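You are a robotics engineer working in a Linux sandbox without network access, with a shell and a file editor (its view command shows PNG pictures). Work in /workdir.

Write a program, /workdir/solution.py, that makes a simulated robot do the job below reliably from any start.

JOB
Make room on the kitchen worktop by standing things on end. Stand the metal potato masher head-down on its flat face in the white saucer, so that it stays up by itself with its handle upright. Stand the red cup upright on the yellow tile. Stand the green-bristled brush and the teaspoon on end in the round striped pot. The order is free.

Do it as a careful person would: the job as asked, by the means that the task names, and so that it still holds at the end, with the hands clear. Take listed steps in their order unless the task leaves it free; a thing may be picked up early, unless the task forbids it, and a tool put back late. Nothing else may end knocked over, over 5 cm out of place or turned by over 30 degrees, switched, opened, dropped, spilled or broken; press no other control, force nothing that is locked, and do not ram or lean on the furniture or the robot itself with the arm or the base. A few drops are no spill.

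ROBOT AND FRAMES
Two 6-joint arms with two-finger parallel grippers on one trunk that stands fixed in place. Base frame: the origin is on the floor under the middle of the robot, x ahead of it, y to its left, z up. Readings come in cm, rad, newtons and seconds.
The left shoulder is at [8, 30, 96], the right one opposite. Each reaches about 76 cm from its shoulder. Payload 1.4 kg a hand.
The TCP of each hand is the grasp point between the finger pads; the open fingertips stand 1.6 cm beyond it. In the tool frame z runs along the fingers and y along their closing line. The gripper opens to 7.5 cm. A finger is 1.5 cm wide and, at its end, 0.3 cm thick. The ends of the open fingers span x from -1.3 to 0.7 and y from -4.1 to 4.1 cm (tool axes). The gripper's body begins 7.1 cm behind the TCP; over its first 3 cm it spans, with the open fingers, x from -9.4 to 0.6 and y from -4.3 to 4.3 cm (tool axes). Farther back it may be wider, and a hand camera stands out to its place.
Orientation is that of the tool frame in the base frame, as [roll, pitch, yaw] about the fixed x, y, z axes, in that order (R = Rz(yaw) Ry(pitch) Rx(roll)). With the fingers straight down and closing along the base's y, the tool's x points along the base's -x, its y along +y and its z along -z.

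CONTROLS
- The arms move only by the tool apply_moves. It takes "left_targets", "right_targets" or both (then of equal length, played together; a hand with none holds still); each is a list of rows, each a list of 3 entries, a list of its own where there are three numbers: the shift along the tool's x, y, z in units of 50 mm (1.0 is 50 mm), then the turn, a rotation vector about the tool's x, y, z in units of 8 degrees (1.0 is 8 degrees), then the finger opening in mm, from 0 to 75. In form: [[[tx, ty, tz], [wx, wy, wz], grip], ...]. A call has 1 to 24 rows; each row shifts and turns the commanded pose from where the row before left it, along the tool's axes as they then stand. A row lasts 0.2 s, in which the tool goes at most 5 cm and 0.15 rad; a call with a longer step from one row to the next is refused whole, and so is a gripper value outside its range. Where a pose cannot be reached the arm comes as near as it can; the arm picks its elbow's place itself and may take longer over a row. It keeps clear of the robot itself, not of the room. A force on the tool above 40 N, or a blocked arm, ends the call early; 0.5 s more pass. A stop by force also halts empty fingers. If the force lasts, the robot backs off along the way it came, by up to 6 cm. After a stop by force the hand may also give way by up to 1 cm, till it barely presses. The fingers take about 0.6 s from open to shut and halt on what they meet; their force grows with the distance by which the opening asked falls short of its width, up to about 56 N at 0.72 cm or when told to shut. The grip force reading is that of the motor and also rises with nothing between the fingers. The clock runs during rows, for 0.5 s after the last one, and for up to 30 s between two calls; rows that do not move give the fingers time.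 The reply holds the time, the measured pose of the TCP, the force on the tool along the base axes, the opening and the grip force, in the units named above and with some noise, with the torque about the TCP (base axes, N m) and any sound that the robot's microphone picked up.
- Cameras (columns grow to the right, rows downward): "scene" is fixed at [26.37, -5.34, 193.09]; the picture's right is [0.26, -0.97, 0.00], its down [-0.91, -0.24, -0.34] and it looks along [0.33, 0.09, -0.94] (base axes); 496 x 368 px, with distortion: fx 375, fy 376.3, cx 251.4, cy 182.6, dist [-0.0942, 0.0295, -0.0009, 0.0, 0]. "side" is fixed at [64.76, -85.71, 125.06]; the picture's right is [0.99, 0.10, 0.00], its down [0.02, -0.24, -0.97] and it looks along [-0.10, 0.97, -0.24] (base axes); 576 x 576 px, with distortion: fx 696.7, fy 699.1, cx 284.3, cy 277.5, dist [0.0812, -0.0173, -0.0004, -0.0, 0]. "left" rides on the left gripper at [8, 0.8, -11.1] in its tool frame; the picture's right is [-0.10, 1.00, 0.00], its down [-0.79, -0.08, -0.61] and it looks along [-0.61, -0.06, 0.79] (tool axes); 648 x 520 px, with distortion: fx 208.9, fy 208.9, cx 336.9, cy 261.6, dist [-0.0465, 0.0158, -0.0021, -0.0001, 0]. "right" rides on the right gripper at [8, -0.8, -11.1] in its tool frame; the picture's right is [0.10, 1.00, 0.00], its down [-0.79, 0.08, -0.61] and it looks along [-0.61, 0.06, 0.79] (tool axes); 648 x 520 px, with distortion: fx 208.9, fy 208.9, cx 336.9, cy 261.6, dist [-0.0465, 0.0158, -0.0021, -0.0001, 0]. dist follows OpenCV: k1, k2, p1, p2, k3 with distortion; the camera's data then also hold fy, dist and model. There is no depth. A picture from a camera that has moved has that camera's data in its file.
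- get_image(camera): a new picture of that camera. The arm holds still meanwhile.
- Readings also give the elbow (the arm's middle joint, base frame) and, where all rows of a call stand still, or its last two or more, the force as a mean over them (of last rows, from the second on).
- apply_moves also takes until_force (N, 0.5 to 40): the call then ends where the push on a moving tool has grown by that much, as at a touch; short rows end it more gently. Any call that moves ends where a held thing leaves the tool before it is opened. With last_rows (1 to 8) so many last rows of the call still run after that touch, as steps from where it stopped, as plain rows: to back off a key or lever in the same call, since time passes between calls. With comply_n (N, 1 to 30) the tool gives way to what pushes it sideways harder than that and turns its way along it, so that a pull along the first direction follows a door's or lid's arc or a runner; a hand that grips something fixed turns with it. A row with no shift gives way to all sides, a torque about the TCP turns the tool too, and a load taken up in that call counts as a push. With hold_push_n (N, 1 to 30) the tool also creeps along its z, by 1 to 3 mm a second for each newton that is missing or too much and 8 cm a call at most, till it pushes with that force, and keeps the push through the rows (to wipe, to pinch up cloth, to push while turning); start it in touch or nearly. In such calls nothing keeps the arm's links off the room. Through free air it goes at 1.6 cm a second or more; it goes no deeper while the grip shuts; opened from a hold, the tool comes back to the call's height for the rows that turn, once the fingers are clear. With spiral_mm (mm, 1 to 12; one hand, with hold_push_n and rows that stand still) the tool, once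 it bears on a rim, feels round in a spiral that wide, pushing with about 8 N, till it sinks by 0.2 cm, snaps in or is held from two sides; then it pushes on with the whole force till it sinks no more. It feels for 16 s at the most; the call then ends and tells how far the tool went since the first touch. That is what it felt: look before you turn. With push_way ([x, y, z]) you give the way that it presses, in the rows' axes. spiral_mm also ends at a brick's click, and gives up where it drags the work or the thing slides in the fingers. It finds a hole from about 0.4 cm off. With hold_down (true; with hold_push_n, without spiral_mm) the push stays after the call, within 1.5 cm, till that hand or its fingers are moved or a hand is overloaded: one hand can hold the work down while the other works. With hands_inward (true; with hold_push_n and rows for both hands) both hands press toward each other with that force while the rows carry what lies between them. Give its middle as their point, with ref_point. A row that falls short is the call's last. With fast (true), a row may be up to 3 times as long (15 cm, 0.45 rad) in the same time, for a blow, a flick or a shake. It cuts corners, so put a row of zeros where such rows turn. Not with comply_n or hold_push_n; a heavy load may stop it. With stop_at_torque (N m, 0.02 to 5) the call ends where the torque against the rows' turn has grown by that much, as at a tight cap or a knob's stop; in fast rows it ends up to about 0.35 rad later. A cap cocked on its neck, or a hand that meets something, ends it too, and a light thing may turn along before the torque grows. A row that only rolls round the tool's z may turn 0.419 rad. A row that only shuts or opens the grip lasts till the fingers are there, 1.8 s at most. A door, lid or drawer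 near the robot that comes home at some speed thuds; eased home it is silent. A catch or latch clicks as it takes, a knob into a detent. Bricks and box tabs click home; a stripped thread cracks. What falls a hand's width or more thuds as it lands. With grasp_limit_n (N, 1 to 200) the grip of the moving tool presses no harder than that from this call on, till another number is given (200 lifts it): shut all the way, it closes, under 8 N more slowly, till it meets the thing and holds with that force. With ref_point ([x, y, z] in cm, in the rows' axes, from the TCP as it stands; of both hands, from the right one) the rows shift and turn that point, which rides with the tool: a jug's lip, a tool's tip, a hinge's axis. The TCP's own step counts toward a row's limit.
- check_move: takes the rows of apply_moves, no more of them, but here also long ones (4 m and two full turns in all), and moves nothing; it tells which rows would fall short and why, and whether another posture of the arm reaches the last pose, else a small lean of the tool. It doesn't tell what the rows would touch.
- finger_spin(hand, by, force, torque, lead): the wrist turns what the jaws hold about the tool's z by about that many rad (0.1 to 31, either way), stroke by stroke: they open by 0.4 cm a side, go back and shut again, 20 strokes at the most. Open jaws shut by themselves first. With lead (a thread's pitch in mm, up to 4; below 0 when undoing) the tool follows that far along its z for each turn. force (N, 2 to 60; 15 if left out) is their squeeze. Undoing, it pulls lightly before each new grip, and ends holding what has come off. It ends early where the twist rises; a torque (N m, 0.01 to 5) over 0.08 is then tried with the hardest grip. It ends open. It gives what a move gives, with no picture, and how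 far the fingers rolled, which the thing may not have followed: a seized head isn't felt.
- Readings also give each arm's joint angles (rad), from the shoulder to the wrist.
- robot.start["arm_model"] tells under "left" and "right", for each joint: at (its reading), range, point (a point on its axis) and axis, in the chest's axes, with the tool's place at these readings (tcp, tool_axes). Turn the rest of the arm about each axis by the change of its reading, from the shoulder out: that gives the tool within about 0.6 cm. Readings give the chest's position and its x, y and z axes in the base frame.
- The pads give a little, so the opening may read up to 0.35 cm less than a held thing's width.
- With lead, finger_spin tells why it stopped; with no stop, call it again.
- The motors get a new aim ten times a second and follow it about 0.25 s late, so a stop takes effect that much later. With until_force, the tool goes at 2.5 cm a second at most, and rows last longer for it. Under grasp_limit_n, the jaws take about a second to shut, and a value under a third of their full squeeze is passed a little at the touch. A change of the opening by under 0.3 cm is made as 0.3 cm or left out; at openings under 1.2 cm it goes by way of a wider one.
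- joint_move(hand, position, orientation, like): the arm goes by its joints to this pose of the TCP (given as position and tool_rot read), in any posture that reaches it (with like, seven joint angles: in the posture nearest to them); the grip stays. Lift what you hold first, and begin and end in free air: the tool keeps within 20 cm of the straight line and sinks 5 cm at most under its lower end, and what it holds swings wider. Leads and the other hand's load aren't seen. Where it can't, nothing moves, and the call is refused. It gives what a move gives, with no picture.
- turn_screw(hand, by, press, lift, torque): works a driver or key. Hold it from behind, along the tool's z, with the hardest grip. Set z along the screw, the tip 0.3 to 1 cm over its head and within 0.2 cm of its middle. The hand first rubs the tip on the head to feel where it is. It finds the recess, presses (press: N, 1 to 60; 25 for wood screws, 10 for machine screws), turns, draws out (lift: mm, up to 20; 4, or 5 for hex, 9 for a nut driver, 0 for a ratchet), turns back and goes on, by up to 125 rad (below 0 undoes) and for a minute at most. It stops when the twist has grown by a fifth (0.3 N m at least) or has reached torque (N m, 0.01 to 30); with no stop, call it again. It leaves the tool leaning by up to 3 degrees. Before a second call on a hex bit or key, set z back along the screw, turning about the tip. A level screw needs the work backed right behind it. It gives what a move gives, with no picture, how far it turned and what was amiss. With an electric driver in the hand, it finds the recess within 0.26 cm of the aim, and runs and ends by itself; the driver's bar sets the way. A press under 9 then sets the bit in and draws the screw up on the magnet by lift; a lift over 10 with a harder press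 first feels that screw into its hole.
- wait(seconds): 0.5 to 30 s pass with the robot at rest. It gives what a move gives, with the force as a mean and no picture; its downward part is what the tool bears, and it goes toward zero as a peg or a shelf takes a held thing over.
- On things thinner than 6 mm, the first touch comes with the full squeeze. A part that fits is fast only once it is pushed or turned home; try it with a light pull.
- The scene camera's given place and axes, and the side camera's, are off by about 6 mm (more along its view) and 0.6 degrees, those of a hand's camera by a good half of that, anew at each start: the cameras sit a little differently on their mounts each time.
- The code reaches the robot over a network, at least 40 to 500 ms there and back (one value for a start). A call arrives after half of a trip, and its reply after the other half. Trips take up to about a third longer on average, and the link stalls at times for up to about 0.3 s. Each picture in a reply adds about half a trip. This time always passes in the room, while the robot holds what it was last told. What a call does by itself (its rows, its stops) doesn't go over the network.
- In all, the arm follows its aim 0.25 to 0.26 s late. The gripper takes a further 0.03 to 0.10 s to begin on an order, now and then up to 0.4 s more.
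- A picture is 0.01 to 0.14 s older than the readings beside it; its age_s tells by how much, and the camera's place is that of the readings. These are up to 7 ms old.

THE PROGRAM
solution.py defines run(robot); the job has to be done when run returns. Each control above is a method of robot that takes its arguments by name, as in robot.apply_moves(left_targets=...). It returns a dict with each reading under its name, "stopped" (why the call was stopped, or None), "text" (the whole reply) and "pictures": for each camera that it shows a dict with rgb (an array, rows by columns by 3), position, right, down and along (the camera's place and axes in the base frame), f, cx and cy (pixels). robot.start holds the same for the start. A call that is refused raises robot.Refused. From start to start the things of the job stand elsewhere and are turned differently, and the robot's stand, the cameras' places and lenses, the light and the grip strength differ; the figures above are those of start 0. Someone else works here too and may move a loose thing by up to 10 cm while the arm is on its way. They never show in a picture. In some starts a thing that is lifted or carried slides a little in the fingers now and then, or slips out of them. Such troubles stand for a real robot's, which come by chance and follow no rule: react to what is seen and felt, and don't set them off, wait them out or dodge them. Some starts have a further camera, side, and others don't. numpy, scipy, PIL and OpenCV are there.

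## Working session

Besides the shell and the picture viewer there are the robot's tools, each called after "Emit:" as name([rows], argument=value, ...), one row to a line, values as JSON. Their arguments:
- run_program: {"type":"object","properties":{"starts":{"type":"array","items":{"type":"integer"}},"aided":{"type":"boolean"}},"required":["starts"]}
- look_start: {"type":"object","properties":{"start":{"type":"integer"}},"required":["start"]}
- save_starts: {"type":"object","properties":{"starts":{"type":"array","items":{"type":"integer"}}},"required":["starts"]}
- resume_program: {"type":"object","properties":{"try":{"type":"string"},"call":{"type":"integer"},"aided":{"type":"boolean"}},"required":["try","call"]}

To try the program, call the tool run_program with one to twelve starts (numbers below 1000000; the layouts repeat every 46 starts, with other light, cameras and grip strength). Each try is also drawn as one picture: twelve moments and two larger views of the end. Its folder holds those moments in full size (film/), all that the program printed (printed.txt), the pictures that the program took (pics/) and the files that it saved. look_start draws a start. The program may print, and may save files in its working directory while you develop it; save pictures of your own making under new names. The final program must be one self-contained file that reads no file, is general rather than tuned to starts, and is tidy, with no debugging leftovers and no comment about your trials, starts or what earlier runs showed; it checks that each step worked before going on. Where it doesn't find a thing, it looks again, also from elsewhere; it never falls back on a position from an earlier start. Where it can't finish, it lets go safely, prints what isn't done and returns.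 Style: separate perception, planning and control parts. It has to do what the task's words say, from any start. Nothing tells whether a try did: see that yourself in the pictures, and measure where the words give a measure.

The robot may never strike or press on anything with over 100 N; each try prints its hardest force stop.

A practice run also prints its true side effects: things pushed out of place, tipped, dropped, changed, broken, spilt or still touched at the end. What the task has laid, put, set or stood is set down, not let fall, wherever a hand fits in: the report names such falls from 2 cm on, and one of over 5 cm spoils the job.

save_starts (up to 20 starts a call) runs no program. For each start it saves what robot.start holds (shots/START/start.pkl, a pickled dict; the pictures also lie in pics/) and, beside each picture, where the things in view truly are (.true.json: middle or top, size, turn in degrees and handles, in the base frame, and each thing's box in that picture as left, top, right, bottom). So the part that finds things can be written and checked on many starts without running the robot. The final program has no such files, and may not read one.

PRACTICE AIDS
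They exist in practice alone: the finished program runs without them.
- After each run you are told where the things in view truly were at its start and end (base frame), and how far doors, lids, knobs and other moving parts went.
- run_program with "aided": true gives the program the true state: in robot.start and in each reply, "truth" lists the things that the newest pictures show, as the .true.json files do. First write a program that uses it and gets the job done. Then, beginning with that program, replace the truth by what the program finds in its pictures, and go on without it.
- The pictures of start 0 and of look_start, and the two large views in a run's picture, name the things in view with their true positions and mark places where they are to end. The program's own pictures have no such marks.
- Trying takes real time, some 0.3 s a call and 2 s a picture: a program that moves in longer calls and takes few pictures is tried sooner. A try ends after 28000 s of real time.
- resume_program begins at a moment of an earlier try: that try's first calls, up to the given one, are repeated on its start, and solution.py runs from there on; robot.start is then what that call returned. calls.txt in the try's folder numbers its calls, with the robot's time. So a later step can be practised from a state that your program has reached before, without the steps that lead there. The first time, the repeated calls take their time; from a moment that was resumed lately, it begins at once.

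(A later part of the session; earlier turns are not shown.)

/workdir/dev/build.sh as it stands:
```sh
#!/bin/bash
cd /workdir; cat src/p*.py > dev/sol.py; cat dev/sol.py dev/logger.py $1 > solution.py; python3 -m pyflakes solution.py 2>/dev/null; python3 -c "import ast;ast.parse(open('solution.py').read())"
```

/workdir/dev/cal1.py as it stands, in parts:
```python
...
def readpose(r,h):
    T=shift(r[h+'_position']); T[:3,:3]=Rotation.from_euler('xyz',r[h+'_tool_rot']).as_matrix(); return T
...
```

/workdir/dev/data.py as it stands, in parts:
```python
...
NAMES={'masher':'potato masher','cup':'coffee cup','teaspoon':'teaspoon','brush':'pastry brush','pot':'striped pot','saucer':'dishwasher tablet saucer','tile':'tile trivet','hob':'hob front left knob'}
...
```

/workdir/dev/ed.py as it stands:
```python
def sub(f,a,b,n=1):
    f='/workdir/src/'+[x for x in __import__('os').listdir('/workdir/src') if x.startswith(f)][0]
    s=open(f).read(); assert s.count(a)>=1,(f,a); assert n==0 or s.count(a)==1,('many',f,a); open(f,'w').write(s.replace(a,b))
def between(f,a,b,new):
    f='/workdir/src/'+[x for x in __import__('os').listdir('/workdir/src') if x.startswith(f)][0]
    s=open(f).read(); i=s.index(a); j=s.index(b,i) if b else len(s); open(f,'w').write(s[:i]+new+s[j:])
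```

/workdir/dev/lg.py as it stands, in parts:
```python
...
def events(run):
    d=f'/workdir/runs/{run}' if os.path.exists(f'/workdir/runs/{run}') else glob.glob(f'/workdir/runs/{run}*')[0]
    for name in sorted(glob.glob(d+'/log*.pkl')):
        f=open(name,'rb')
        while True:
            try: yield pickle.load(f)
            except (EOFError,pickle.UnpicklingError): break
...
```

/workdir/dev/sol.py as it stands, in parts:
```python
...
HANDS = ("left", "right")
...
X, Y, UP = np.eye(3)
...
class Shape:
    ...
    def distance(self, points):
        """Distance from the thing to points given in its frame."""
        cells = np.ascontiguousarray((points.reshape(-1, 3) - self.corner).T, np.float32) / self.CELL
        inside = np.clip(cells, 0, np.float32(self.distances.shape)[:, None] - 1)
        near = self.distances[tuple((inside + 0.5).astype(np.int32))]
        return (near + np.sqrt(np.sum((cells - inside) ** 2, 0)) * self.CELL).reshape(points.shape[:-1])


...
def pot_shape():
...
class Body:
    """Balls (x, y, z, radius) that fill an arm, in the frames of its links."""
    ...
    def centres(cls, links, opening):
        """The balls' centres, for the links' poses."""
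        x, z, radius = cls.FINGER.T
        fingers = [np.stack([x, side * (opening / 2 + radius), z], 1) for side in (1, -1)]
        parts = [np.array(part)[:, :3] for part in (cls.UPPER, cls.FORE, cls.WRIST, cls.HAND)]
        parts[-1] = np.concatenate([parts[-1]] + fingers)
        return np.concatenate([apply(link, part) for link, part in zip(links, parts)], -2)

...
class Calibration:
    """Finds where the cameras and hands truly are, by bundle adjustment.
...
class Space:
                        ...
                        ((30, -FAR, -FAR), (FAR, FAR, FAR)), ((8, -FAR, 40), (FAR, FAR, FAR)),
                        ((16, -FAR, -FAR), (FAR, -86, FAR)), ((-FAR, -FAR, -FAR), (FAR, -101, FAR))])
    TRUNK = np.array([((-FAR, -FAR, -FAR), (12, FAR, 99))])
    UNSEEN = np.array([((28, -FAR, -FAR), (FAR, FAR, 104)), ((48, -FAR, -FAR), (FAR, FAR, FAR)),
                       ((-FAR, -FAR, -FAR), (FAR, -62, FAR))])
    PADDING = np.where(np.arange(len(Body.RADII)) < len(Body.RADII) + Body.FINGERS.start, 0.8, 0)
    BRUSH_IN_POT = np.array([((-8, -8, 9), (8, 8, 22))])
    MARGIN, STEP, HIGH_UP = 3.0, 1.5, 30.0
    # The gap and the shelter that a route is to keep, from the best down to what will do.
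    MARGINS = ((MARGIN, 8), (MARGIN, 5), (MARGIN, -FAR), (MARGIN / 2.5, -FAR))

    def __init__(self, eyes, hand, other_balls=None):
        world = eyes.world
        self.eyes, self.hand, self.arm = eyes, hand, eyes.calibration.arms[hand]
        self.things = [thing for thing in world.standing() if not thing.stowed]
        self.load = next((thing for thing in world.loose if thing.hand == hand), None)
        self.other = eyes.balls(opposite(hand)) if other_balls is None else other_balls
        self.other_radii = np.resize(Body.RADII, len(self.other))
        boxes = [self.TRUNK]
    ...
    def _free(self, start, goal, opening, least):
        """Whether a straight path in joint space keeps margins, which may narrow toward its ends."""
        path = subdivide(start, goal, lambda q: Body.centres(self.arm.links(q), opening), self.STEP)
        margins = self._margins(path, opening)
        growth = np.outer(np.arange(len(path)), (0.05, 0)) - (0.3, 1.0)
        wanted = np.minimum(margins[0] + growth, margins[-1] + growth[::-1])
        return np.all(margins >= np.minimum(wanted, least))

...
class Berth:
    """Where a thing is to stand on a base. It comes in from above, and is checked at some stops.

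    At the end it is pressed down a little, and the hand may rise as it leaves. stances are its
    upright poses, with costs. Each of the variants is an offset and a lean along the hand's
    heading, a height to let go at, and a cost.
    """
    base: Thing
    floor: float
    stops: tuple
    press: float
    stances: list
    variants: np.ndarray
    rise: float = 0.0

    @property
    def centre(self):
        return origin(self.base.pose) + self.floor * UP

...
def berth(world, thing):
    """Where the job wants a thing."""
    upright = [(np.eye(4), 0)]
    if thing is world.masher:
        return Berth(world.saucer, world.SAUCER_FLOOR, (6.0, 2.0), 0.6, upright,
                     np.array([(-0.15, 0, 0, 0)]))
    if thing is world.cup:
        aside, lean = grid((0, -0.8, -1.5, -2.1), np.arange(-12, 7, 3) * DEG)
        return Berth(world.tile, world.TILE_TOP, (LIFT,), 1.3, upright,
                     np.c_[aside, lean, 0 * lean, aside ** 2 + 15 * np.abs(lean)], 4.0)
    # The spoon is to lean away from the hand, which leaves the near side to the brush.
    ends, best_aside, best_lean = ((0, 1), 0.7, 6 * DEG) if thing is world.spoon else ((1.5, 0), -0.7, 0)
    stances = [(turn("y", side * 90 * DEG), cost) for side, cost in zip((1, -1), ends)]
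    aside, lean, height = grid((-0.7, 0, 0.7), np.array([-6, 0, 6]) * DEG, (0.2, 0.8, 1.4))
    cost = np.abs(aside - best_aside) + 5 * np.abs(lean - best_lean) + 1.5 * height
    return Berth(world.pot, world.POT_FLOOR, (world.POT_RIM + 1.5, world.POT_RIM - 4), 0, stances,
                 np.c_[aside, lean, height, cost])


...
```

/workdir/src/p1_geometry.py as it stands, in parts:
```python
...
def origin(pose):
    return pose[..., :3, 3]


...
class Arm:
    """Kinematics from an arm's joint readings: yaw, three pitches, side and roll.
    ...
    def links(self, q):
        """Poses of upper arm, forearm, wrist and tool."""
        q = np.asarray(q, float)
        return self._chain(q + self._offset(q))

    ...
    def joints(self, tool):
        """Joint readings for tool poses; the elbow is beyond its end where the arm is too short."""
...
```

```bash
cd /workdir/dev; cat lg.py | head -90; cat short.sh; cat ../src/p1_geometry.py
```

```text
from data import *
def events(run):
    d=f'/workdir/runs/{run}' if os.path.exists(f'/workdir/runs/{run}') else glob.glob(f'/workdir/runs/{run}*')[0]
    for name in sorted(glob.glob(d+'/log*.pkl')):
        f=open(name,'rb')
        while True:
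            try: yield pickle.load(f)
            except (EOFError,pickle.UnpicklingError): break
def mkview(c,d):
    v=View.__new__(View); v.camera=c; v.rgb=cv2.imdecode(d['jpg'],1); v.hidden=np.unpackbits(d['hidden'])[:v.rgb.size//3].reshape(v.rgb.shape[:2])>0
    for k in('given','pose','joints','focal','centre','dist','wood'): setattr(v,k,d[k])
    v.cache=None; v.slack=np.zeros(6); v.features=[]; return v
MID={'cup':np.array([1.95,0,3]),'masher':np.array([0,0,13.5]),'teaspoon':np.array([0,0,.7]),'brush':np.array([0,0,.6]),'pot':np.array([0,0,5.9]),'saucer':np.array([0,0,.8]),'tile':np.array([0,0,.6]),'hob':np.array([0,0,2])}
f1=lambda v,p=1:' '.join(f'{x:.{p}f}' for x in np.ravel(v))
def timeline(run,what='mpsfg',t0=0,t1=1e9):
    T={}; t=0; call=0; npic=-1; last={}; A={h:Arm(h) for h in HANDS}; arms=dict(A)
    for kind,cpu,a in events(run):
        o=None
        def err(name,P):
            if NAMES[name] not in T: return '@'+f1(apply(P,MID[name]))+f' y{np.arctan2(P[1,0],P[0,0])/DEG:.0f}'
            e=T[NAMES[name]]; return f1(apply(P,MID[name])-e['centre'])+(f" y{(np.arctan2(P[1,0],P[0,0])/DEG-e['yaw']+180)%360-180:.0f}" if name not in('pot','saucer','hob') else '')
        if kind=='move':
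            h,aim,g,r=a; t=r['time']; call+=1; P=readpose(r,h); last[h]=P; tw=unscrew(inverse(P)@aim); Q=arms[h].tool(A[h].joints(P))
            if 'm' in what: o=f"#{call} {h[0]} {f1(origin(Q))} lag {f1(origin(aim)-origin(P))} {f1(tw[3:]/DEG)} g{g:.0f}/{r[h+'_grip_width']} F{f1(r[h+'_force'],0)} {r['stopped'] or ''}"
        elif kind=='cal': arms={h:Arm(h,a[0][Calibration.SPAN[h]][:12]) for h in HANDS}
        elif kind=='picture':
            npic+=1; call+=1; ch=''
            for e in a[2] or []:
                if e['name'] in NAMES.values() and 'centre' in e:
                    if e['name'] in T and np.abs(np.subtract(T[e['name']]['centre'],e['centre'])).max()>.25: ch+=f" {e['name'][-6:]}->{f1(e['centre'])} y{e['yaw']:.0f}"
                    T[e['name']]=e
            if 'p' in what or ch and 'c' in what: o=f"pic{npic} {a[0]}{ch}"
        elif kind in('search','follow'):
            if kind[0] in what: o=f"{kind} {a[0]} err {err(a[0],a[1])} q {f1(a[2:4],2)}"
        elif kind=='grasp':
            if 'g' in what: o=f"grasp {a[0]} err {err(a[0],a[1])} q {f1(a[2:4],2)} d {f1(a[4][:3])} {f1(a[4][3:]/DEG,0)} | was {err(a[0],a[5])} | kept {err(a[0],a[6])} | slid {err(a[0],a[7])} sc {f1(a[8:10])} tilt {np.arccos(abs(a[1][2,2 if a[0] in ('cup','masher') else 0]))/DEG:.0f}/{T.get(NAMES[a[0]],{}).get('tilt',0):.0f}"
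        elif kind=='mosaic': o=f"mosaic {[err('teaspoon',p) for p in a[0]]} {f1(a[1],2)}" if 's' in what else None
        elif kind=='plan': H=a[2]; o=f"PLAN {a[0]} {a[1]} cost {H['cost']:.1f} {'berth' if a[3] else 'layby'} tcp {f1(origin(H['tools']))} z {f1(H['tools'][:3,2],2)}"
        elif kind=='gripped': o=f"GRIPPED {a[0]} w{a[2]} err {err(a[0],a[3]@a[4])}"
        elif kind=='release': o=f"RELEASE {a[0]} at {f1(origin(a[1]))}"
        elif kind=='fingers': o=f"fingers {a[0]} {f1(origin(a[1]),2)} q {f1(a[2:],2)}" if 's' in what else None
        elif kind=='lean': o=f"LEAN {f1(a[0][:2]/DEG)} foot {f1(origin(a[1])) if len(a)>1 else ''}"
        elif kind=='sink': o=f"SINK {a[0]:.1f}"
        else: o=f"{kind.upper()} {a}"
        if o and t0<=t<=t1: print(f'{t:.0f} {o}')

def survey(run,upto=None):
    """views up to the first calibration (or picture number), with calibrated poses, and truth"""
    V=[]; T={}
    for kind,cpu,a in events(run):
        if kind=='picture':
            v=mkview(a[0],a[1]); V.append(v)
            for e in a[2] or []:
                if 'centre' in e: T[e['name']]=e
            v.T=dict(T)
        if kind=='cal':
            for v,p in zip(V,a[1]): v.pose=p
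            if upto is None or len(V)>upto: return V,T,a
    return V,T,None
if __name__=='__main__': timeline(sys.argv[1],sys.argv[2],*map(float,sys.argv[3:]))
#!/bin/bash
python3 lg.py "$@" | sed -E 's/ d [-0-9. ]+\| was/ was/; s/teaspoon/sp/g; s/ \| slid [-0-9. ]+(y-?[0-9]+)?//; s/ \| kept [-0-9. ]+(y-?[0-9]+)?//; s/stopped in row/row/; s/ +$//' | cut -c1-150
# ======================================================================
# Geometry and kinematics
# ======================================================================

def unit(v):
    return v / np.maximum(np.linalg.norm(v, axis=-1, keepdims=True), 1e-9)


def shift(x, y=None, z=None):
    """Translation by a vector, or by three numbers."""
    v = np.asarray(x, float) if y is None else np.stack(np.broadcast_arrays(x, y, z), -1)
    pose = np.tile(np.eye(4), v.shape[:-1] + (1, 1))
    pose[..., :3, 3] = v
    return pose


def turn(axis, angle):
    """Rotation about the axis 'x', 'y' or 'z'."""
    i, j = {"x": (1, 2), "y": (2, 0), "z": (0, 1)}[axis]
    pose = np.tile(np.eye(4), np.shape(angle) + (1, 1))
    pose[..., i, i] = pose[..., j, j] = np.cos(angle)
    pose[..., j, i] = np.sin(angle)
    pose[..., i, j] = -np.sin(angle)
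    return pose


def screw(twist):
    """Pose from six numbers: a translation and a rotation vector."""
    twist = np.asarray(twist, float)
    pose = shift(twist[..., :3])
    matrices = Rotation.from_rotvec(twist[..., 3:].reshape(-1, 3)).as_matrix()
    pose[..., :3, :3] = matrices.reshape(twist.shape[:-1] + (3, 3))
    return pose


def unscrew(pose):
    vectors = Rotation.from_matrix(pose[..., :3, :3].reshape(-1, 3, 3)).as_rotvec()
    return np.concatenate([pose[..., :3, 3], vectors.reshape(pose.shape[:-2] + (3,))], -1)


def inverse(pose):
    result = pose.copy()
    result[..., :3, :3] = np.swapaxes(pose[..., :3, :3], -1, -2)
    result[..., :3, 3] = -np.einsum("...ji,...j->...i", pose[..., :3, :3], pose[..., :3, 3])
    return result


def apply(pose, points):
    """Points (n, 3) or one point (3,), given in the pose's frame."""
    points = np.asarray(points, pose.dtype)
    if points.ndim == 1:
        return pose[..., :3, :3] @ points + pose[..., :3, 3]
    return points @ np.swapaxes(pose[..., :3, :3], -1, -2) + pose[..., None, :3, 3]


def origin(pose):
    return pose[..., :3, 3]


def levelled(pose):
    """A pose at the same place and with the same heading, but upright."""
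    return shift(origin(pose)) @ turn("z", np.arctan2(pose[1, 0], pose[0, 0]))


def between_pads(motion):
    """That part of a motion in the tool frame which keeps a thing flat between the fingers."""
    return screw(unscrew(motion) * (1, 0, 1, 0, 1, 0))


def apart(a, b):
    """Level distance between two poses."""
    return np.linalg.norm(a[..., :2, 3] - b[..., :2, 3], axis=-1)


def offset(a, b, lever=10.0):
    """How far two poses differ, counting their turn by what it does at a lever's end."""
    twist = unscrew(inverse(a) @ b)
    return np.linalg.norm(twist[..., :3], axis=-1) + lever * np.linalg.norm(twist[..., 3:], axis=-1)


def angle_between(a, b):
    return np.arccos(np.clip(np.sum(unit(a) * unit(b), -1), -1, 1))


def grid(*axes):
    """Every combination of the axes' values, as one flat array for each axis."""
    return [a.ravel() for a in np.meshgrid(*axes, indexing="ij")]


def batches(count, size):
    """The numbers up to a count, in runs of about a size."""
    return np.array_split(np.arange(count), count // size + 1)


def subdivide(start, goal, marks, step):
    """Postures between two, so dense that the marks on the arm move about a step at a time."""
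    moves = np.diff(marks(np.linspace(start, goal, 5)), axis=0)
    return np.linspace(start, goal, int(4 * np.linalg.norm(moves, axis=-1).max() / step) + 2)


def opposite(hand):
    return HANDS[1 - HANDS.index(hand)]


def tool_pose(position, heading, tilt, roll=0.0):
    """Tool whose fingers are tilted from straight down toward the heading."""
    return shift(position) @ turn("z", heading) @ turn("y", np.pi - tilt) @ turn("z", roll)


@dataclass
class Arm:
    """Kinematics from an arm's joint readings: yaw, three pitches, side and roll.

    Without errors it gives the pose that the robot reads, with them the true one.
    errors: 6 joint offsets, 3 sags of the pitch joints, 3 for a shift of the whole arm.
    """
    hand: str
    errors: np.ndarray = field(default_factory=lambda: np.zeros(12))

    SHOULDER, UPPER, FORE, WRIST, TOOL = 2.0, 26.4, (-6.0, 0, 24.5), 7.4, (4.4, 0, 16.65)
    # The elbow is kept well short of straight, where a soft arm is hard to hold still.
    LOW = np.array([-2.5, -1.52, 0.5, -1.526, -1.526, -2.048])
    HIGH = np.array([2.5, 2.04, 3.04, 1.526, 1.526, 2.048])
    HOME = np.array([0, 0.137, 2.065, 0.935, 0, 0])
    ELBOW_IN_TRANSIT = 0.75

    def __post_init__(self):
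        """The position readings are about right at home, in spite of the offsets."""
        self.side = 1 if self.hand == "left" else -1
        self.base = np.array([6.0, 30.0 * self.side, 96.0])
        drift = origin(self._chain(self.HOME + self._offset(self.HOME))[-1]
                       - self._chain(self.HOME)[-1])
        self.base += self.errors[9:] - drift

    def _offset(self, q):
        chain = np.triu(np.ones((3, 3)))
        lever = np.sin(q[..., 1:4] @ chain - [0, 0.24, 0]) @ chain.T
        offset = self.errors[:6] + np.zeros_like(q)
        offset[..., 1:4] += self.errors[6:9] * (lever - [1.5, 1.2, 0.5])
        return offset

    def _chain(self, q):
        q = np.moveaxis(q, -1, 0)
        upper = shift(self.base) @ turn("z", q[0]) @ shift(self.SHOULDER, 0, 0) @ turn("y", q[1])
        fore = upper @ shift(0, 0, self.UPPER) @ turn("y", q[2])
        wrist = fore @ shift(self.FORE) @ turn("y", q[3])
        knuckle = wrist @ shift(0, 0, self.WRIST) @ turn("x", q[4])
        return upper, fore, wrist, knuckle @ turn("z", q[5]) @ shift(self.TOOL)

    def links(self, q):
        """Poses of upper arm, forearm, wrist and tool."""
        q = np.asarray(q, float)
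        return self._chain(q + self._offset(q))

    def tool(self, q):
        return self.links(q)[-1]

    def joints(self, tool):
        """Joint readings for tool poses; the elbow is beyond its end where the arm is too short."""
        x, y, z = np.moveaxis(apply(tool, -np.array(self.TOOL)) - self.base, -1, 0)
        yaw = np.arctan2(y, x)
        cos, sin = np.cos(yaw)[..., None], np.sin(yaw)[..., None]
        ahead = cos * tool[..., 0, :3] + sin * tool[..., 1, :3]
        aside = cos * tool[..., 1, :3] - sin * tool[..., 0, :3]
        pitch = (np.arctan2(ahead[..., 2], tool[..., 2, 2]) + 1) % (2 * np.pi) - 1
        side = -np.arcsin(np.clip(aside[..., 2], -1, 1))
        roll = np.arctan2(aside[..., 0], aside[..., 1])
        out = np.hypot(x, y) - self.SHOULDER - self.WRIST * np.sin(pitch)
        up = z - self.WRIST * np.cos(pitch)
        upper, fore = self.UPPER, np.linalg.norm(self.FORE)
        cosine = (out ** 2 + up ** 2 - upper ** 2 - fore ** 2) / (2 * upper * fore)
        bend = np.arccos(np.clip(cosine, -1, 1))
        shoulder = np.arctan2(out, up) - np.arctan2(fore * np.sin(bend),
                                                    upper + fore * np.cos(bend))
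        elbow = bend + np.arctan2(-self.FORE[0], self.FORE[2])
        q = np.stack([yaw, shoulder, elbow, pitch - shoulder - elbow, side, roll], -1)
        return q - self._offset(q - self.errors[:6])

    def outlooks(self):
        """A stock of postures with the hand over the worktop, and their tool poses."""
        q = np.random.default_rng(0).uniform((-1.1, -0.8, self.ELBOW_IN_TRANSIT, -1.4, -1.2, -1.8),
                                             (1.1, 1.7, 2.7, 1.4, 1.2, 1.8), (60000, 6))
        tools = np.concatenate([self.tool(some) for some in np.split(q, 10)])
        fit = (tools[:, 0, 3] > 24) & (np.abs(tools[:, 2, 3] - 113) < 17) & (tools[:, 2, 2] < 0.3)
        return q[fit], tools[fit]

    def within_limits(self, q, least_elbow=LOW[2]):
        """The nearest posture allowed; an arm that is too straight draws its hand in."""
        short = np.maximum(least_elbow - q[..., 2:3], 0)
        return np.clip(q + short * (0, -0.49, 1, -0.51, 0, 0), self.LOW, self.HIGH)

    def leeway(self, q):
        """How far the joints are from their ends; below zero where out of reach."""
        return np.minimum(q - self.LOW, self.HIGH - q).min(-1)
```

```bash
cd /workdir/dev; export OMP_NUM_THREADS=1 OPENBLAS_NUM_THREADS=1; cat data.py | head -30; cat > dep.py <<'EOF'
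from lg import *
pot=pot_shape()
for run in sys.argv[1:]:
    T={};left=0;Q={};W={};A={h:Arm(h) for h in HANDS};arms=dict(A);o='';held=None
    for kind,cpu,a in events(run):
        if kind=='cal': arms={h:Arm(h,a[0][Calibration.SPAN[h]][:12]) for h in HANDS}
        if kind=='gripped': held=a[1]
        if kind=='picture':
            for e in a[2] or []:
                if 'centre' in e: T[e['name']]=e
        if kind=='release' and a[0] in('teaspoon','brush') and origin(a[1])[2]>95: left=4; o+=f'\n  {a[0]:8s} {held[0]}'
        if kind=='move':
            h=a[0]; q=A[h].joints(readpose(a[3],h)); w=a[3][h+'_grip_width']
            if left and h==held:
                left-=1
                c=np.array(T[NAMES['pot']]['centre']); c[2]=91
                path=np.linspace(Q[h],q,40)
                def gap(ws):
                    g=np.array([pot.distance(Body.centres(arms[h].links(p),x)-c)-Body.RADII for p,x in zip(path,ws)])
                    i,b=np.unravel_index(g.argmin(),g.shape); return f'{g.min():.1f}(b{b-len(Body.RADII)} @{i})'
                o+=f' | w{w:.1f} {gap(np.full(40,W[h]))} open {gap(np.full(40,w))}'
            Q[h]=q;W[h]=w
    print(run,o)
EOF
python3 dep.py $(ls ../runs | grep -E '^01[68]')
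```

```text
from cal1 import *
NAMES={'masher':'potato masher','cup':'coffee cup','teaspoon':'teaspoon','brush':'pastry brush','pot':'striped pot','saucer':'dishwasher tablet saucer','tile':'tile trivet','hob':'hob front left knob'}
SH={s.name:s for s in (f() for f in (masher_shape,cup_shape,spoon_shape,brush_shape,pot_shape,saucer_shape,tile_shape,hob_shape))}
def tpose(name,t):
    T=shift(*t['centre'][:2],91)
    if name in('hob','pot','saucer'): return T
    return T@turn('z',t['yaw']*DEG)@shift(-1.95*(name=='cup'),0,0)
RUNS=('006_start9','006_start10','005_start7','005_start13','005_start3')
def oldrun(run):
    C=pickle.load(open(f'../runs/{run}/cal.pkl','rb')); n=int(run.split('start')[1])
    for v in C.views:
        v.cache=None
        v.hidden[:]=False
        if v.camera in HANDS:
            v.hide_blocks([apply(inverse(C.mount(v.camera)),b) for b in Body.blocks(7.5)])
            v.hide_balls(Body.centres(C.arms[v.camera].links(v.joints),7.5)[Body.LINKS],Body.RADII[Body.LINKS])
        v.balance(np.array([5,.17,.25],np.float32))
        v.true={k:tpose(k,t) for k in NAMES for t in (v.truth or []) if t['name']==NAMES[k]}
    return C
def draw(v,shape,T,size=300,pad=1.25):
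    loc=inverse(v.pose)@T; c=origin(inverse(loc)); P,Tn,A,B,N=shape.edges.transpose(1,0,2); ray=P-c
    n=np.cross(Tn,ray); d=np.linalg.norm(n,axis=1); n=n/d[:,None]; ext=np.hypot((A*n).sum(1),(B*n).sum(1)); ext=ext/np.sqrt(np.maximum(1-(ext/d)**2,.1))
    vis=(N*ray).sum(1)<=0; uv=v.pixels(apply(loc,P+n*ext[:,None]))[vis]
    lo,hi=uv.min(0),uv.max(0); s=size/max((hi-lo).max()*pad,20); m=(lo+hi)/2
    M=np.array([[s,0,size/2-s*m[0]],[0,s,size/2-s*m[1]]],float)
    rgb=np.where(v.hidden[...,None],v.rgb//2+np.array([0,0,60],np.uint8),v.rgb)
    im=cv2.warpAffine(rgb,M,(size,size),flags=cv2.INTER_CUBIC)
    for p in uv: cv2.circle(im,tuple(np.rint((M@np.r_[p,1])*16).astype(int).tolist()),18,(0,255,255),-1,cv2.LINE_AA,4)
    return np.ascontiguousarray(im[::-1,::-1]) if v.camera in HANDS else im
016_start279 
  teaspoon l | w2.7 0.5(b-4 @0) open 0.6(b-4 @0) | w2.7 0.6(b-4 @0) open 0.6(b-4 @0) | w7.5 1.6(b-11 @0) open 2.2(b-11 @3) | w7.5 3.6(b-10 @7) open 3.6(b-10 @7)
  brush    l | w5.5 1.5(b-17 @38) open 1.8(b-17 @37) | w5.5 1.8(b-17 @0) open 1.8(b-17 @0) | w7.5 3.4(b-11 @0) open 3.9(b-22 @0) | w7.5 20.0(b-23 @1) open 20.0(b-23 @1)
016_start281 
  teaspoon l | w2.8 0.6(b-22 @9) open 0.6(b-22 @0) | w2.8 0.7(b-21 @0) open 0.7(b-21 @0) | w7.5 2.4(b-11 @0) open 2.8(b-11 @0) | w7.5 4.1(b-11 @13) open 4.1(b-11 @13)
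  brush    l | w5.5 4.1(b-11 @0) open 4.0(b-22 @0) | w5.5 4.0(b-22 @0) open 4.0(b-22 @0) | w7.5 7.3(b-22 @0) open 7.6(b-22 @0) | w7.5 14.8(b-11 @4) open 14.8(b-11 @4)
016_start285 
  teaspoon l | w2.8 0.5(b-4 @3) open 0.6(b-22 @0) | w2.8 0.4(b-21 @19) open 0.4(b-21 @19) | w7.5 1.2(b-11 @0) open 2.1(b-11 @0) | w7.5 3.9(b-11 @8) open 3.9(b-11 @8)
  brush    l | w5.6 2.1(b-11 @0) open 2.0(b-11 @0) | w5.6 2.0(b-11 @0) open 2.0(b-11 @0) | w7.5 5.3(b-11 @0) open 5.7(b-11 @0) | w7.5 15.4(b-11 @4) open 15.4(b-11 @4)
016_start286 
  teaspoon l | w2.8 0.7(b-4 @0) open 0.7(b-4 @0) | w2.8 1.0(b-4 @0) open 1.0(b-4 @0) | w7.5 1.7(b-10 @0) open 2.4(b-11 @0) | w7.5 3.6(b-11 @14) open 3.6(b-11 @14)
  brush    l | w5.5 2.4(b-11 @0) open 2.3(b-11 @0) | w5.5 2.5(b-11 @0) open 2.5(b-11 @0) | w7.5 6.6(b-11 @0) open 6.8(b-22 @0) | w7.5 18.6(b-11 @4) open 18.6(b-11 @4)
016_start288 
  teaspoon l | w2.8 0.6(b-22 @3) open 0.4(b-21 @0) | w2.8 0.4(b-21 @1) open 0.4(b-21 @1) | w7.5 1.4(b-11 @0) open 2.0(b-11 @0) | w7.5 3.6(b-11 @11) open 3.6(b-11 @11)
  brush    l | w4.4 0.6(b-17 @0) open 0.8(b-19 @0) | w4.4 1.0(b-6 @0) open 1.0(b-6 @0) | w7.5 3.0(b-22 @0) open 3.7(b-22 @0) | w7.5 18.7(b-23 @0) open 18.7(b-23 @0)
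016_start289 
  teaspoon l | w2.8 1.1(b-22 @0) open 0.8(b-22 @0) | w2.8 0.8(b-22 @0) open 0.8(b-22 @0) | w7.5 3.3(b-22 @0) open 3.9(b-22 @0) | w7.5 4.3(b-11 @15) open 4.3(b-11 @15)
  brush    l | w4.4 0.9(b-22 @0) open 0.8(b-11 @0) | w4.4 0.8(b-11 @0) open 0.8(b-11 @0) | w7.5 4.7(b-11 @0) open 5.1(b-11 @0)
016_start290 
  teaspoon l | w2.8 0.3(b-4 @0) open 0.3(b-17 @0) | w2.8 0.6(b-17 @0) open 0.6(b-17 @0) | w7.5 1.2(b-11 @0) open 2.1(b-11 @0) | w7.5 3.8(b-11 @12) open 3.8(b-11 @12)
  brush    l | w3.7 5.7(b-10 @39) open 5.7(b-10 @39) | w3.7 5.7(b-10 @0) open 5.7(b-10 @0) | w7.5 7.9(b-22 @0) open 8.2(b-22 @0) | w7.5 20.8(b-23 @4) open 20.8(b-23 @4)
016_start291 
  teaspoon l | w2.8 0.7(b-15 @0) open 0.7(b-4 @0) | w2.8 0.7(b-4 @0) open 0.7(b-4 @0) | w7.5 2.1(b-22 @0) open 2.8(b-22 @0) | w7.5 3.6(b-11 @15) open 3.6(b-11 @15)
  brush    l | w4.4 0.9(b-10 @0) open 0.7(b-10 @0) | w4.4 0.9(b-11 @0) open 0.9(b-11 @0) | w7.5 4.6(b-11 @0) open 5.0(b-11 @0)
018_start292 
  teaspoon l | w2.8 1.7(b-22 @0) open 1.6(b-22 @0) | w2.8 1.7(b-11 @0) open 1.7(b-11 @0) | w7.5 4.5(b-11 @0) open 4.7(b-11 @0) | w7.5 4.7(b-11 @10) open 4.7(b-11 @10)
  brush    l | w4.3 0.7(b-21 @29) open 0.6(b-11 @29) | w4.3 0.6(b-11 @1) open 0.6(b-11 @1) | w7.5 4.5(b-11 @0) open 4.7(b-11 @0)
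018_start293 
  teaspoon l | w2.8 0.4(b-4 @0) open 0.5(b-4 @0) | w2.8 0.5(b-4 @0) open 0.5(b-4 @0) | w7.5 0.9(b-10 @1) open 1.1(b-8 @2) | w3.5 8.3(b-17 @39) open 8.3(b-17 @39)
  brush    r | w5.5 3.4(b-11 @0) open 3.3(b-11 @0) | w5.5 3.3(b-11 @0) open 3.3(b-11 @0) | w7.5 7.8(b-22 @0) open 8.0(b-22 @0) | w7.5 16.9(b-22 @1) open 16.9(b-22 @1)
018_start294 
  teaspoon l | w2.8 -0.3(b-4 @0) open -0.2(b-4 @0) | w2.8 -0.2(b-4 @0) open -0.2(b-4 @0) | w7.5 0.8(b-11 @0) open 1.5(b-11 @0) | w7.5 6.0(b-10 @12) open 6.0(b-10 @12)
  brush    l | w5.6 2.6(b-11 @0) open 2.5(b-11 @0) | w5.6 2.5(b-11 @0) open 2.5(b-11 @0) | w7.5 6.6(b-11 @0) open 6.8(b-11 @0) | w7.5 18.2(b-11 @4) open 18.2(b-11 @4)
018_start295 
  teaspoon l | w2.6 15.4(b-23 @0) open 15.4(b-23 @0) | w2.6 15.4(b-23 @0) open 15.4(b-23 @0) | w7.5 19.4(b-10 @0) open 18.4(b-10 @0) | w7.5 26.1(b-22 @39) open 26.1(b-22 @39)
  teaspoon l | w2.7 -0.3(b-4 @31) open 0.0(b-4 @0) | w2.7 0.0(b-4 @0) open 0.0(b-4 @0) | w7.5 -0.7(b-8 @7) open -0.4(b-8 @7) | w7.5 8.8(b-23 @0) open 8.8(b-23 @0)
  brush    l | w2.7 21.7(b-22 @39) open 21.7(b-22 @39) | w2.7 21.7(b-22 @0) open 21.7(b-22 @0) | w7.5 26.2(b-22 @0) open 26.4(b-22 @0) | w7.5 23.6(b-11 @39) open 23.6(b-11 @39)
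  brush    l | w5.5 2.0(b-11 @0) open 2.1(b-11 @0) | w5.5 2.3(b-10 @0) open 2.3(b-10 @0) | w7.5 6.5(b-11 @0) open 6.9(b-11 @0) | w7.5 17.9(b-11 @0) open 17.9(b-11 @0)
018_start296 
  teaspoon l | w2.8 0.5(b-15 @0) open 0.6(b-22 @20) | w2.8 0.6(b-22 @0) open 0.6(b-22 @0) | w7.5 1.4(b-22 @0) open 2.2(b-11 @0) | w7.5 4.5(b-23 @22) open 4.5(b-23 @22)
  brush    l | w3.7 6.1(b-10 @0) open 6.0(b-21 @0) | w3.7 6.1(b-21 @0) open 6.1(b-21 @0) | w7.5 8.7(b-22 @0) open 9.0(b-22 @0) | w7.5 20.4(b-11 @5) open 20.4(b-11 @5)
018_start300 
  teaspoon l | w2.8 1.7(b-8 @16) open 1.4(b-11 @0) | w2.8 1.4(b-11 @0) open 1.4(b-11 @0) | w7.4 4.2(b-22 @0) open 4.8(b-11 @0) | w7.4 3.6(b-11 @14) open 3.6(b-11 @14)
  brush    l | w5.5 4.1(b-11 @38) open 4.0(b-22 @0) | w5.5 4.0(b-22 @0) open 4.0(b-22 @0) | w7.5 8.2(b-22 @0) open 8.5(b-22 @0) | w7.5 15.2(b-11 @5) open 15.2(b-11 @5)
018_start301 
  teaspoon l | w2.8 1.6(b-22 @37) open 1.3(b-22 @0) | w2.8 1.6(b-22 @0) open 1.6(b-22 @0) | w7.5 3.3(b-11 @24) open 4.0(b-11 @31) | w7.5 5.3(b-11 @0) open 5.3(b-11 @0)
  brush    l | w3.7 5.7(b-10 @8) open 5.7(b-10 @0) | w3.7 5.7(b-10 @0) open 5.7(b-10 @0) | w7.5 7.9(b-22 @0) open 8.2(b-22 @0) | w7.5 14.5(b-11 @7) open 14.5(b-11 @7)
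018_start302 
  teaspoon l | w2.8 0.9(b-15 @0) open 1.0(b-15 @0) | w2.8 1.0(b-15 @0) open 1.0(b-15 @0) | w7.5 2.1(b-22 @0) open 2.7(b-11 @0) | w7.5 3.8(b-11 @9) open 3.8(b-11 @9)
  brush    l | w3.6 1.4(b-11 @0) open 1.3(b-11 @0) | w3.6 1.3(b-11 @0) open 1.3(b-11 @0) | w7.5 4.6(b-22 @0) open 4.9(b-22 @0) | w7.5 16.7(b-11 @8) open 16.7(b-11 @8)
```

```bash
cd /workdir; cp -r src src_018; cd dev; export OMP_NUM_THREADS=1 OPENBLAS_NUM_THREADS=1; python3 - <<'EOF'
from ed import *
sub('p7','''    # The gap and the shelter that a route is to keep, from the best down to what will do.
    MARGINS = ((MARGIN, 8), (MARGIN, 5), (MARGIN, -FAR), (MARGIN / 2.5, -FAR))
''','''    # The gap and the shelter that a route is to keep, and how much that gap is to widen with each
    # step away from a tight end. They go from the best down to what will do.
    MARGINS = ((MARGIN, 8, 0.3), (MARGIN, 8, 0.05), (MARGIN, 5, 0.05), (MARGIN, -FAR, 0.05),
               (MARGIN / 2.5, -FAR, 0.05))
''')
sub('p7','growth = np.outer(np.arange(len(path)), (0.05, 0)) - (0.3, 1.0)','growth = np.outer(np.arange(len(path)), (least[2], 0)) - (0.3, 1.0)')
sub('p7','return np.all(margins >= np.minimum(wanted, least))','return np.all(margins >= np.minimum(wanted, least[:2]))')
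sub('p7','''    base: Thing
    floor: float
''','''    base: Thing
    spot: np.ndarray
''')
sub('p7','return origin(self.base.pose) + self.floor * UP','return origin(self.base.pose) + self.spot')
sub('p7','''        return Berth(world.saucer, world.SAUCER_FLOOR, (6.0, 2.0), 0.6, upright,
                     np.array([(-0.15, 0, 0, 0)]))''','''        return Berth(world.saucer, 0.3 * Y + world.SAUCER_FLOOR * UP, (6.0, 2.0), 0.6, upright,
                     np.array([(-0.15, 0, 0, 0)]))''')
sub('p7','Berth(world.tile, world.TILE_TOP,','Berth(world.tile, world.TILE_TOP * UP,')
sub('p7','''    return Berth(world.pot, world.POT_FLOOR, (world.POT_RIM + 1.5, world.POT_RIM - 4), 0, stances,
                 np.c_[aside, lean, height, cost])''','''    return Berth(world.pot, world.POT_FLOOR * UP, (world.POT_RIM + 1.5, world.POT_RIM - 4), 0,
                 stances, np.c_[aside, lean, height, cost])''')
sub('p7','''    """Where a thing is to stand on a base. It comes in from above, and is checked at some stops.
''','''    """The spot on a base where a thing is to stand. It comes in from above, checked at some stops.
''')
EOF
grep -n "floor" ../src/*.py *.py | head; bash build.sh; cat mc.sh; cat fk.sh
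```

```text
../src/p8_control.py:288:        """Lower a thing from a height to the pot's floor.
sol.py:1667:    floor: float
sol.py:1676:        return origin(self.base.pose) + self.floor * UP
sol.py:2141:        """Lower a thing from a height to the pot's floor.
#!/bin/bash
# mc.sh v0 v1 [trouble]: varied fake runs
export OMP_NUM_THREADS=1 OPENBLAS_NUM_THREADS=1; : > mc.txt
for v in $(seq $1 $2); do export VAR=$v; (python3 fake.py "range(0,23)" $3 > a.txt 2>&1 & python3 fake.py "range(23,46)" $3 > b.txt 2>&1; wait); cat a.txt b.txt | sed "s/^/v$v /" >> mc.txt; done
echo "ok $(grep -c ' OK ' mc.txt) fail $(grep -c FAIL mc.txt) noway $(grep -c 'no way to' mc.txt) cost>=10 $(grep -c -E ':[lr][0-9][0-9]' mc.txt) cost>=7 $(grep -c -E ':[lr]([0-9][0-9]|[789])' mc.txt) crash $(grep -c Traceback mc.txt)"
#!/bin/bash
export OMP_NUM_THREADS=1 OPENBLAS_NUM_THREADS=1
(python3 fake.py "range(0,23)" $1 > a.txt 2>&1 & python3 fake.py "range(23,46)" $1 > b.txt 2>&1; wait)
cat a.txt b.txt | sed -E 's/move ([0-9]+)s calls [0-9]+ pics [0-9]+ cpu ([0-9]+) gap/\1 c\2/; s/ mas:l1\.[0-9]//; s/ cup:r[01]\.[0-9]//; s/ OK//; s/tea:/t/g; s/bru:/b/g; s/@[0-9]+//' | cut -c1-200 | paste -sd'|' | fold -w 4000
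```

```bash
cd /workdir/dev; time bash mc.sh 0 0; head -5 mc.txt | cut -c1-200; grep -o 'cpu [0-9]*' mc.txt | awk '{s+=$2; if($2>m)m=$2} END{print s/NR, m}';  grep -o 'move [0-9]*' mc.txt | awk '{s+=$2; if($2>m)m=$2} END{print s/NR, m}'; grep -o 'gap [-0-9.]*' mc.txt | sort -k2 -n | head -5
```

```text
ok 46 fail 0 noway 0 cost>=10 0 cost>=7 11 crash 0
v0 0 OK move 327s calls 136 pics 70 cpu 9 gap -0.9r@6  mas:l1.7 cup:r1.0 tea:r8.4> tea:l2.9 bru:l6.6
v0 1 OK move 313s calls 133 pics 60 cpu 11 gap -0.1l@199  mas:l1.7 cup:l9.3 tea:l7.1 bru:l4.8
v0 2 OK move 359s calls 154 pics 80 cpu 9 gap 1.2l@95  mas:l1.7 cup:r1.0 tea:l6.1> tea:r3.4 bru:l6.9> bru:l2.7
v0 3 OK move 283s calls 119 pics 60 cpu 6 gap 0.1l@272  mas:l1.7 cup:r0.9 tea:l5.8 bru:l3.4
v0 4 OK move 338s calls 141 pics 70 cpu 6 gap 0.9l@206  mas:l1.7 cup:r0.4 tea:l2.8 bru:l6.8> bru:l1.6
5.54348 11
301.652 395
gap -0.9
gap -0.3
gap -0.2
gap -0.2
gap -0.2
real	2m15.084s
user	4m24.827s
sys	0m1.111s
```

```bash
cd /workdir/dev; cat fake.py; grep -E 'gap -' mc.txt | cut -c1-140
```

```text
"""offline kinematic simulator: fake robot + eyes from truth.  fake.py "(layouts)" [v]"""
from data import *
import sol, io, contextlib
cv2.setNumThreads(1)
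class Refused(Exception): pass
class FakeRobot:
    Refused=Refused
    def __init__(s,n,trouble=0):
        s.start=load(n); t=truth(n); s.rng=np.random.default_rng(n); s.trouble=trouble
        s.true={k:tpose(k,t[NAMES[k]]) for k in NAMES if NAMES[k] in t}
        s.arms={h:Arm(h) for h in HANDS}; s.aim={h:readpose(s.start,h) for h in HANDS}; s.q={h:s.arms[h].joints(s.aim[h]) for h in HANDS}
        s.w={h:7.5 for h in HANDS}; s.held={}; s.t=0; s.calls=0; s.pics=0; s.gap=(9,''); s.inpot=set(); s.carry={}
        var=int(os.environ.get('VAR',0)); s.real=s.arms; s.note=''
        if var:
            r=np.random.default_rng(1000*var+n); E=np.load('errs.npy'); s.real={h:Arm(h,E[r.integers(len(E))]) for h in HANDS}; s.rng=r
            k=['teaspoon','brush','teaspoon','brush','cup','masher',None][r.integers(7)]
            while k:
                a=r.uniform(0,7); d=r.uniform(4,10); P=shift(d*np.cos(a),d*np.sin(a),0)@s.true[k]@turn('z',r.normal()*.15); p=apply(P,SH[k].hull); lo,hi=np.array(World.BARE)+s.true['hob'][:2,3]
                if (p[:,:2]>lo+1).all() and (p[:,:2]<hi).all() and all(SH[o].distance(apply(inverse(Q),p)).min()>1.5 for o,Q in s.true.items() if o not in(k,'hob')): s.true[k]=P; s.note=f'{k[:3]}@{P[0,3]:.0f},{P[1,3]:.0f},{np.arctan2(P[1,0],P[0,0])/DEG:.0f}'; break
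    def apply_moves(s,**k):
        (key,rows),=k.items(); h=key.split('_')[0]; A=s.arms[h]; s.calls+=1; s.t+=.8; stop=None; Q=[]
        if len(rows)>24 or any(np.linalg.norm(r[0])>1 or np.linalg.norm(r[1])*8*DEG>.15 or not 0<=r[2]<=75 for r in rows): raise Refused('long')
        for t,w,g in rows:
            s.t+=.2; s.aim[h]=s.aim[h]@screw(np.r_[np.array(t)*5,np.array(w)*8*DEG]); c=A.joints(s.aim[h]); H=Motion.FRICTION*s.rng.uniform(.6,1.6,6)
            s.q[h]=np.clip(s.q[h],c-H,c+H); T=s.real[h].tool(s.q[h]); Q.append(s.q[h])
            if h in s.held:
                k,G=s.held[h]; s.true[k]=T@G; pts=apply(T@G,SH[k].hull); c=s.carry.setdefault(k,[0,99,0]); c[0]=max(c[0],pts[:,2].min()-91); c[1]=min(c[1],pts[:,0].mean()-s.true['hob'][0,3]+14.7); c[2]+=.2
                if g>0:
                    del s.held[h]; s.settle(k)
                elif s.rng.uniform()<s.trouble*.01 and s.true[k][2,3]>92.5:
                    if s.rng.uniform()<.5: del s.held[h]; s.settle(k,True); stop='left the tool'; s.w[h]=0; s.aim[h]=A.tool(s.q[h]); break
                    s.held[h]=k,screw(s.rng.normal(size=6)*[.7,0,.7,0,.12,0])@G
            elif g==0 and s.w[h]>0:
                k=min(('masher','cup','teaspoon','brush'),key=lambda k:SH[k].distance(apply(inverse(s.true[k]),origin(T))))
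                if SH[k].distance(apply(inverse(s.true[k]),origin(T)))<(3.3 if k=='cup' else 1.8):
                    s.held[h]=k,inverse(s.plan.hold.seated); s.w[h]={'masher':.44,'cup':6.3,'teaspoon':.6,'brush':s.plan.hold.width}[k]
            if h not in s.held: s.w[h]=g/10
        if len(rows)>5 and s.job.world.hob.pose is not None or s.job.world.hob.pose is None: s.check(h,np.array(Q))
        r={'stopped':stop,'time':s.t,'text':''}
        for h in HANDS:
            T=s.arms[h].tool(s.q[h]); r.update({h+'_position':origin(T),h+'_tool_rot':Rotation.from_matrix(T[:3,:3]).as_euler('xyz'),h+'_grip_width':s.w[h]})
        return r
    def check(s,h,Q):
        sp=Space(s.job.eyes,h); sp.boxes=np.concatenate([Space.KITCHEN[1:]+origin(s.true['hob']),Space.TRUNK])
        sp.things=[Thing(SH[k],pose=P) for k,P in s.true.items() if k!='hob' and k not in s.inpot and not(h in s.held and s.held[h][0]==k) and k!=getattr(s,'target',0)]
        g=sp.clearance(Q,s.w[h]).min()
        if g<s.gap[0]: s.gap=(g,f'{h[0]}@{s.t:.0f}')
    def settle(s,k,slip=False):
        P=s.true[k]; low=apply(P,SH[k].hull); low=low[low[:,2].argmin()]
        if k in('teaspoon','brush') and np.linalg.norm(low[:2]-s.true['pot'][:2,3])<3: s.inpot.add(k); return
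        R=SH[k].rests; r=R[np.argmax(R[:,2,:3]@P[2,:3])]
        if slip: r=R[s.rng.integers(len(R))]
        L=P@inverse(r); z=91+sum(t*(apart(L,s.true[b])<d) for b,d,t in(('tile',5,1.2),('saucer',3,.45)))
        s.true[k]=shift(*L[:2,3],z)@turn('z',np.arctan2(L[1,0],L[0,0]))@r
def simulate(n,trouble=0,verbose=False):
    R=FakeRobot(n,trouble); log=[]
    def note(kind,*a):
        if kind=='plan': R.plan=Plan(a[1],a[2],None); R.target=a[0]; log.append(f'{a[0][:3]}:{a[1][0]}{a[2].cost:.1f}{"" if a[3] else ">"}')
        if kind=='setback': log.append(f'[{R.t:.0f} {a[0][:44]}]')
        if verbose and kind=='move': print(f'{R.t:.0f}',a[0][0],f1(origin(a[1])),a[2])
    sol.note=note; j=R.job=Job(R); W=j.world; j.eyes.calibration.arms=R.real; log.append(R.note)
    def see(cams=(),*w):
        R.pics+=len(cams)
        for th in [W.hob]+W.loose:
            if th.hand: th.pose=R.true[th.name]
            elif not th.stowed and th.name in R.true: th.pose,th.lost=R.true[th.name],False
        return []
    def pic(c): R.pics+=1; return 1
    def fg(th,*a): th.grasp=R.held[th.hand][1]
    j.eyes.picture=pic; j.eyes.calibrate=j.eyes.look=see; W.follow_grasp=fg; W.stance=lambda th,*a:levelled(th.pose)
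    t=time.process_time(); o=io.StringIO()
    with contextlib.redirect_stdout(sys.stdout if verbose else o): j.run()
    print(n,'OK' if 'All four' in o.getvalue() else 'FAIL',f'move {R.t:.0f}s calls {R.calls} pics {R.pics} cpu {time.process_time()-t:.0f} gap {R.gap[0]:.1f}{R.gap[1]}',' '.join(log),*([f'{k[0]}^{c[0]:.0f}e{c[1]:.0f}t{c[2]:.0f}' for k,c in R.carry.items()] if os.environ.get('CARRY') else []),flush=True)
f1=lambda v,p=1:' '.join(f'{x:.{p}f}' for x in np.ravel(v))
if __name__=='__main__':
    for n in eval(sys.argv[1]): simulate(n,float(sys.argv[2]) if len(sys.argv)>2 else 0,len(sys.argv)>3)
    import resource; print('MB',resource.getrusage(0).ru_maxrss//1024)
v0 0 OK move 327s calls 136 pics 70 cpu 9 gap -0.9r@6  mas:l1.7 cup:r1.0 tea:r8.4> tea:l2.9 bru:l6.6
v0 1 OK move 313s calls 133 pics 60 cpu 11 gap -0.1l@199  mas:l1.7 cup:l9.3 tea:l7.1 bru:l4.8
v0 5 OK move 296s calls 121 pics 60 cpu 4 gap -0.0l@182  mas:l1.7 cup:r0.5 tea:l4.3 bru:l3.0
v0 10 OK move 274s calls 107 pics 60 cpu 4 gap -0.0l@223  mas:l1.7 cup:r0.5 tea:l4.9 bru:l1.9
v0 25 OK move 288s calls 116 pics 60 cpu 6 gap -0.3l@236  mas:l1.7 cup:r0.4 tea:l2.7 bru:l5.7
v0 26 OK move 276s calls 115 pics 60 cpu 6 gap -0.2l@223  mas:l1.7 cup:r0.4 tea:l3.2 bru:l4.8
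v0 29 OK move 291s calls 118 pics 60 cpu 6 gap -0.1l@178  mas:l1.7 cup:r0.4 tea:l7.8 bru:l1.6
v0 30 OK move 289s calls 120 pics 60 cpu 6 gap -0.2l@217  mas:l1.7 cup:r1.0 tea:l5.5 bru:l4.1
v0 34 OK move 284s calls 115 pics 60 cpu 4 gap -0.1l@239  mas:l1.7 cup:r0.4 tea:l3.5 bru:l2.5
v0 35 OK move 284s calls 117 pics 60 cpu 5 gap -0.2l@214  mas:l1.7 cup:r0.4 tea:l3.8 bru:l5.7
v0 36 OK move 286s calls 117 pics 60 cpu 4 gap -0.2r@6  mas:l1.7 cup:r0.4 tea:l2.5 bru:l2.3
v0 41 OK move 349s calls 145 pics 70 cpu 7 gap -0.1l@301  mas:l1.7 cup:r1.0 tea:l3.4 bru:l5.6> bru:l1.6
```

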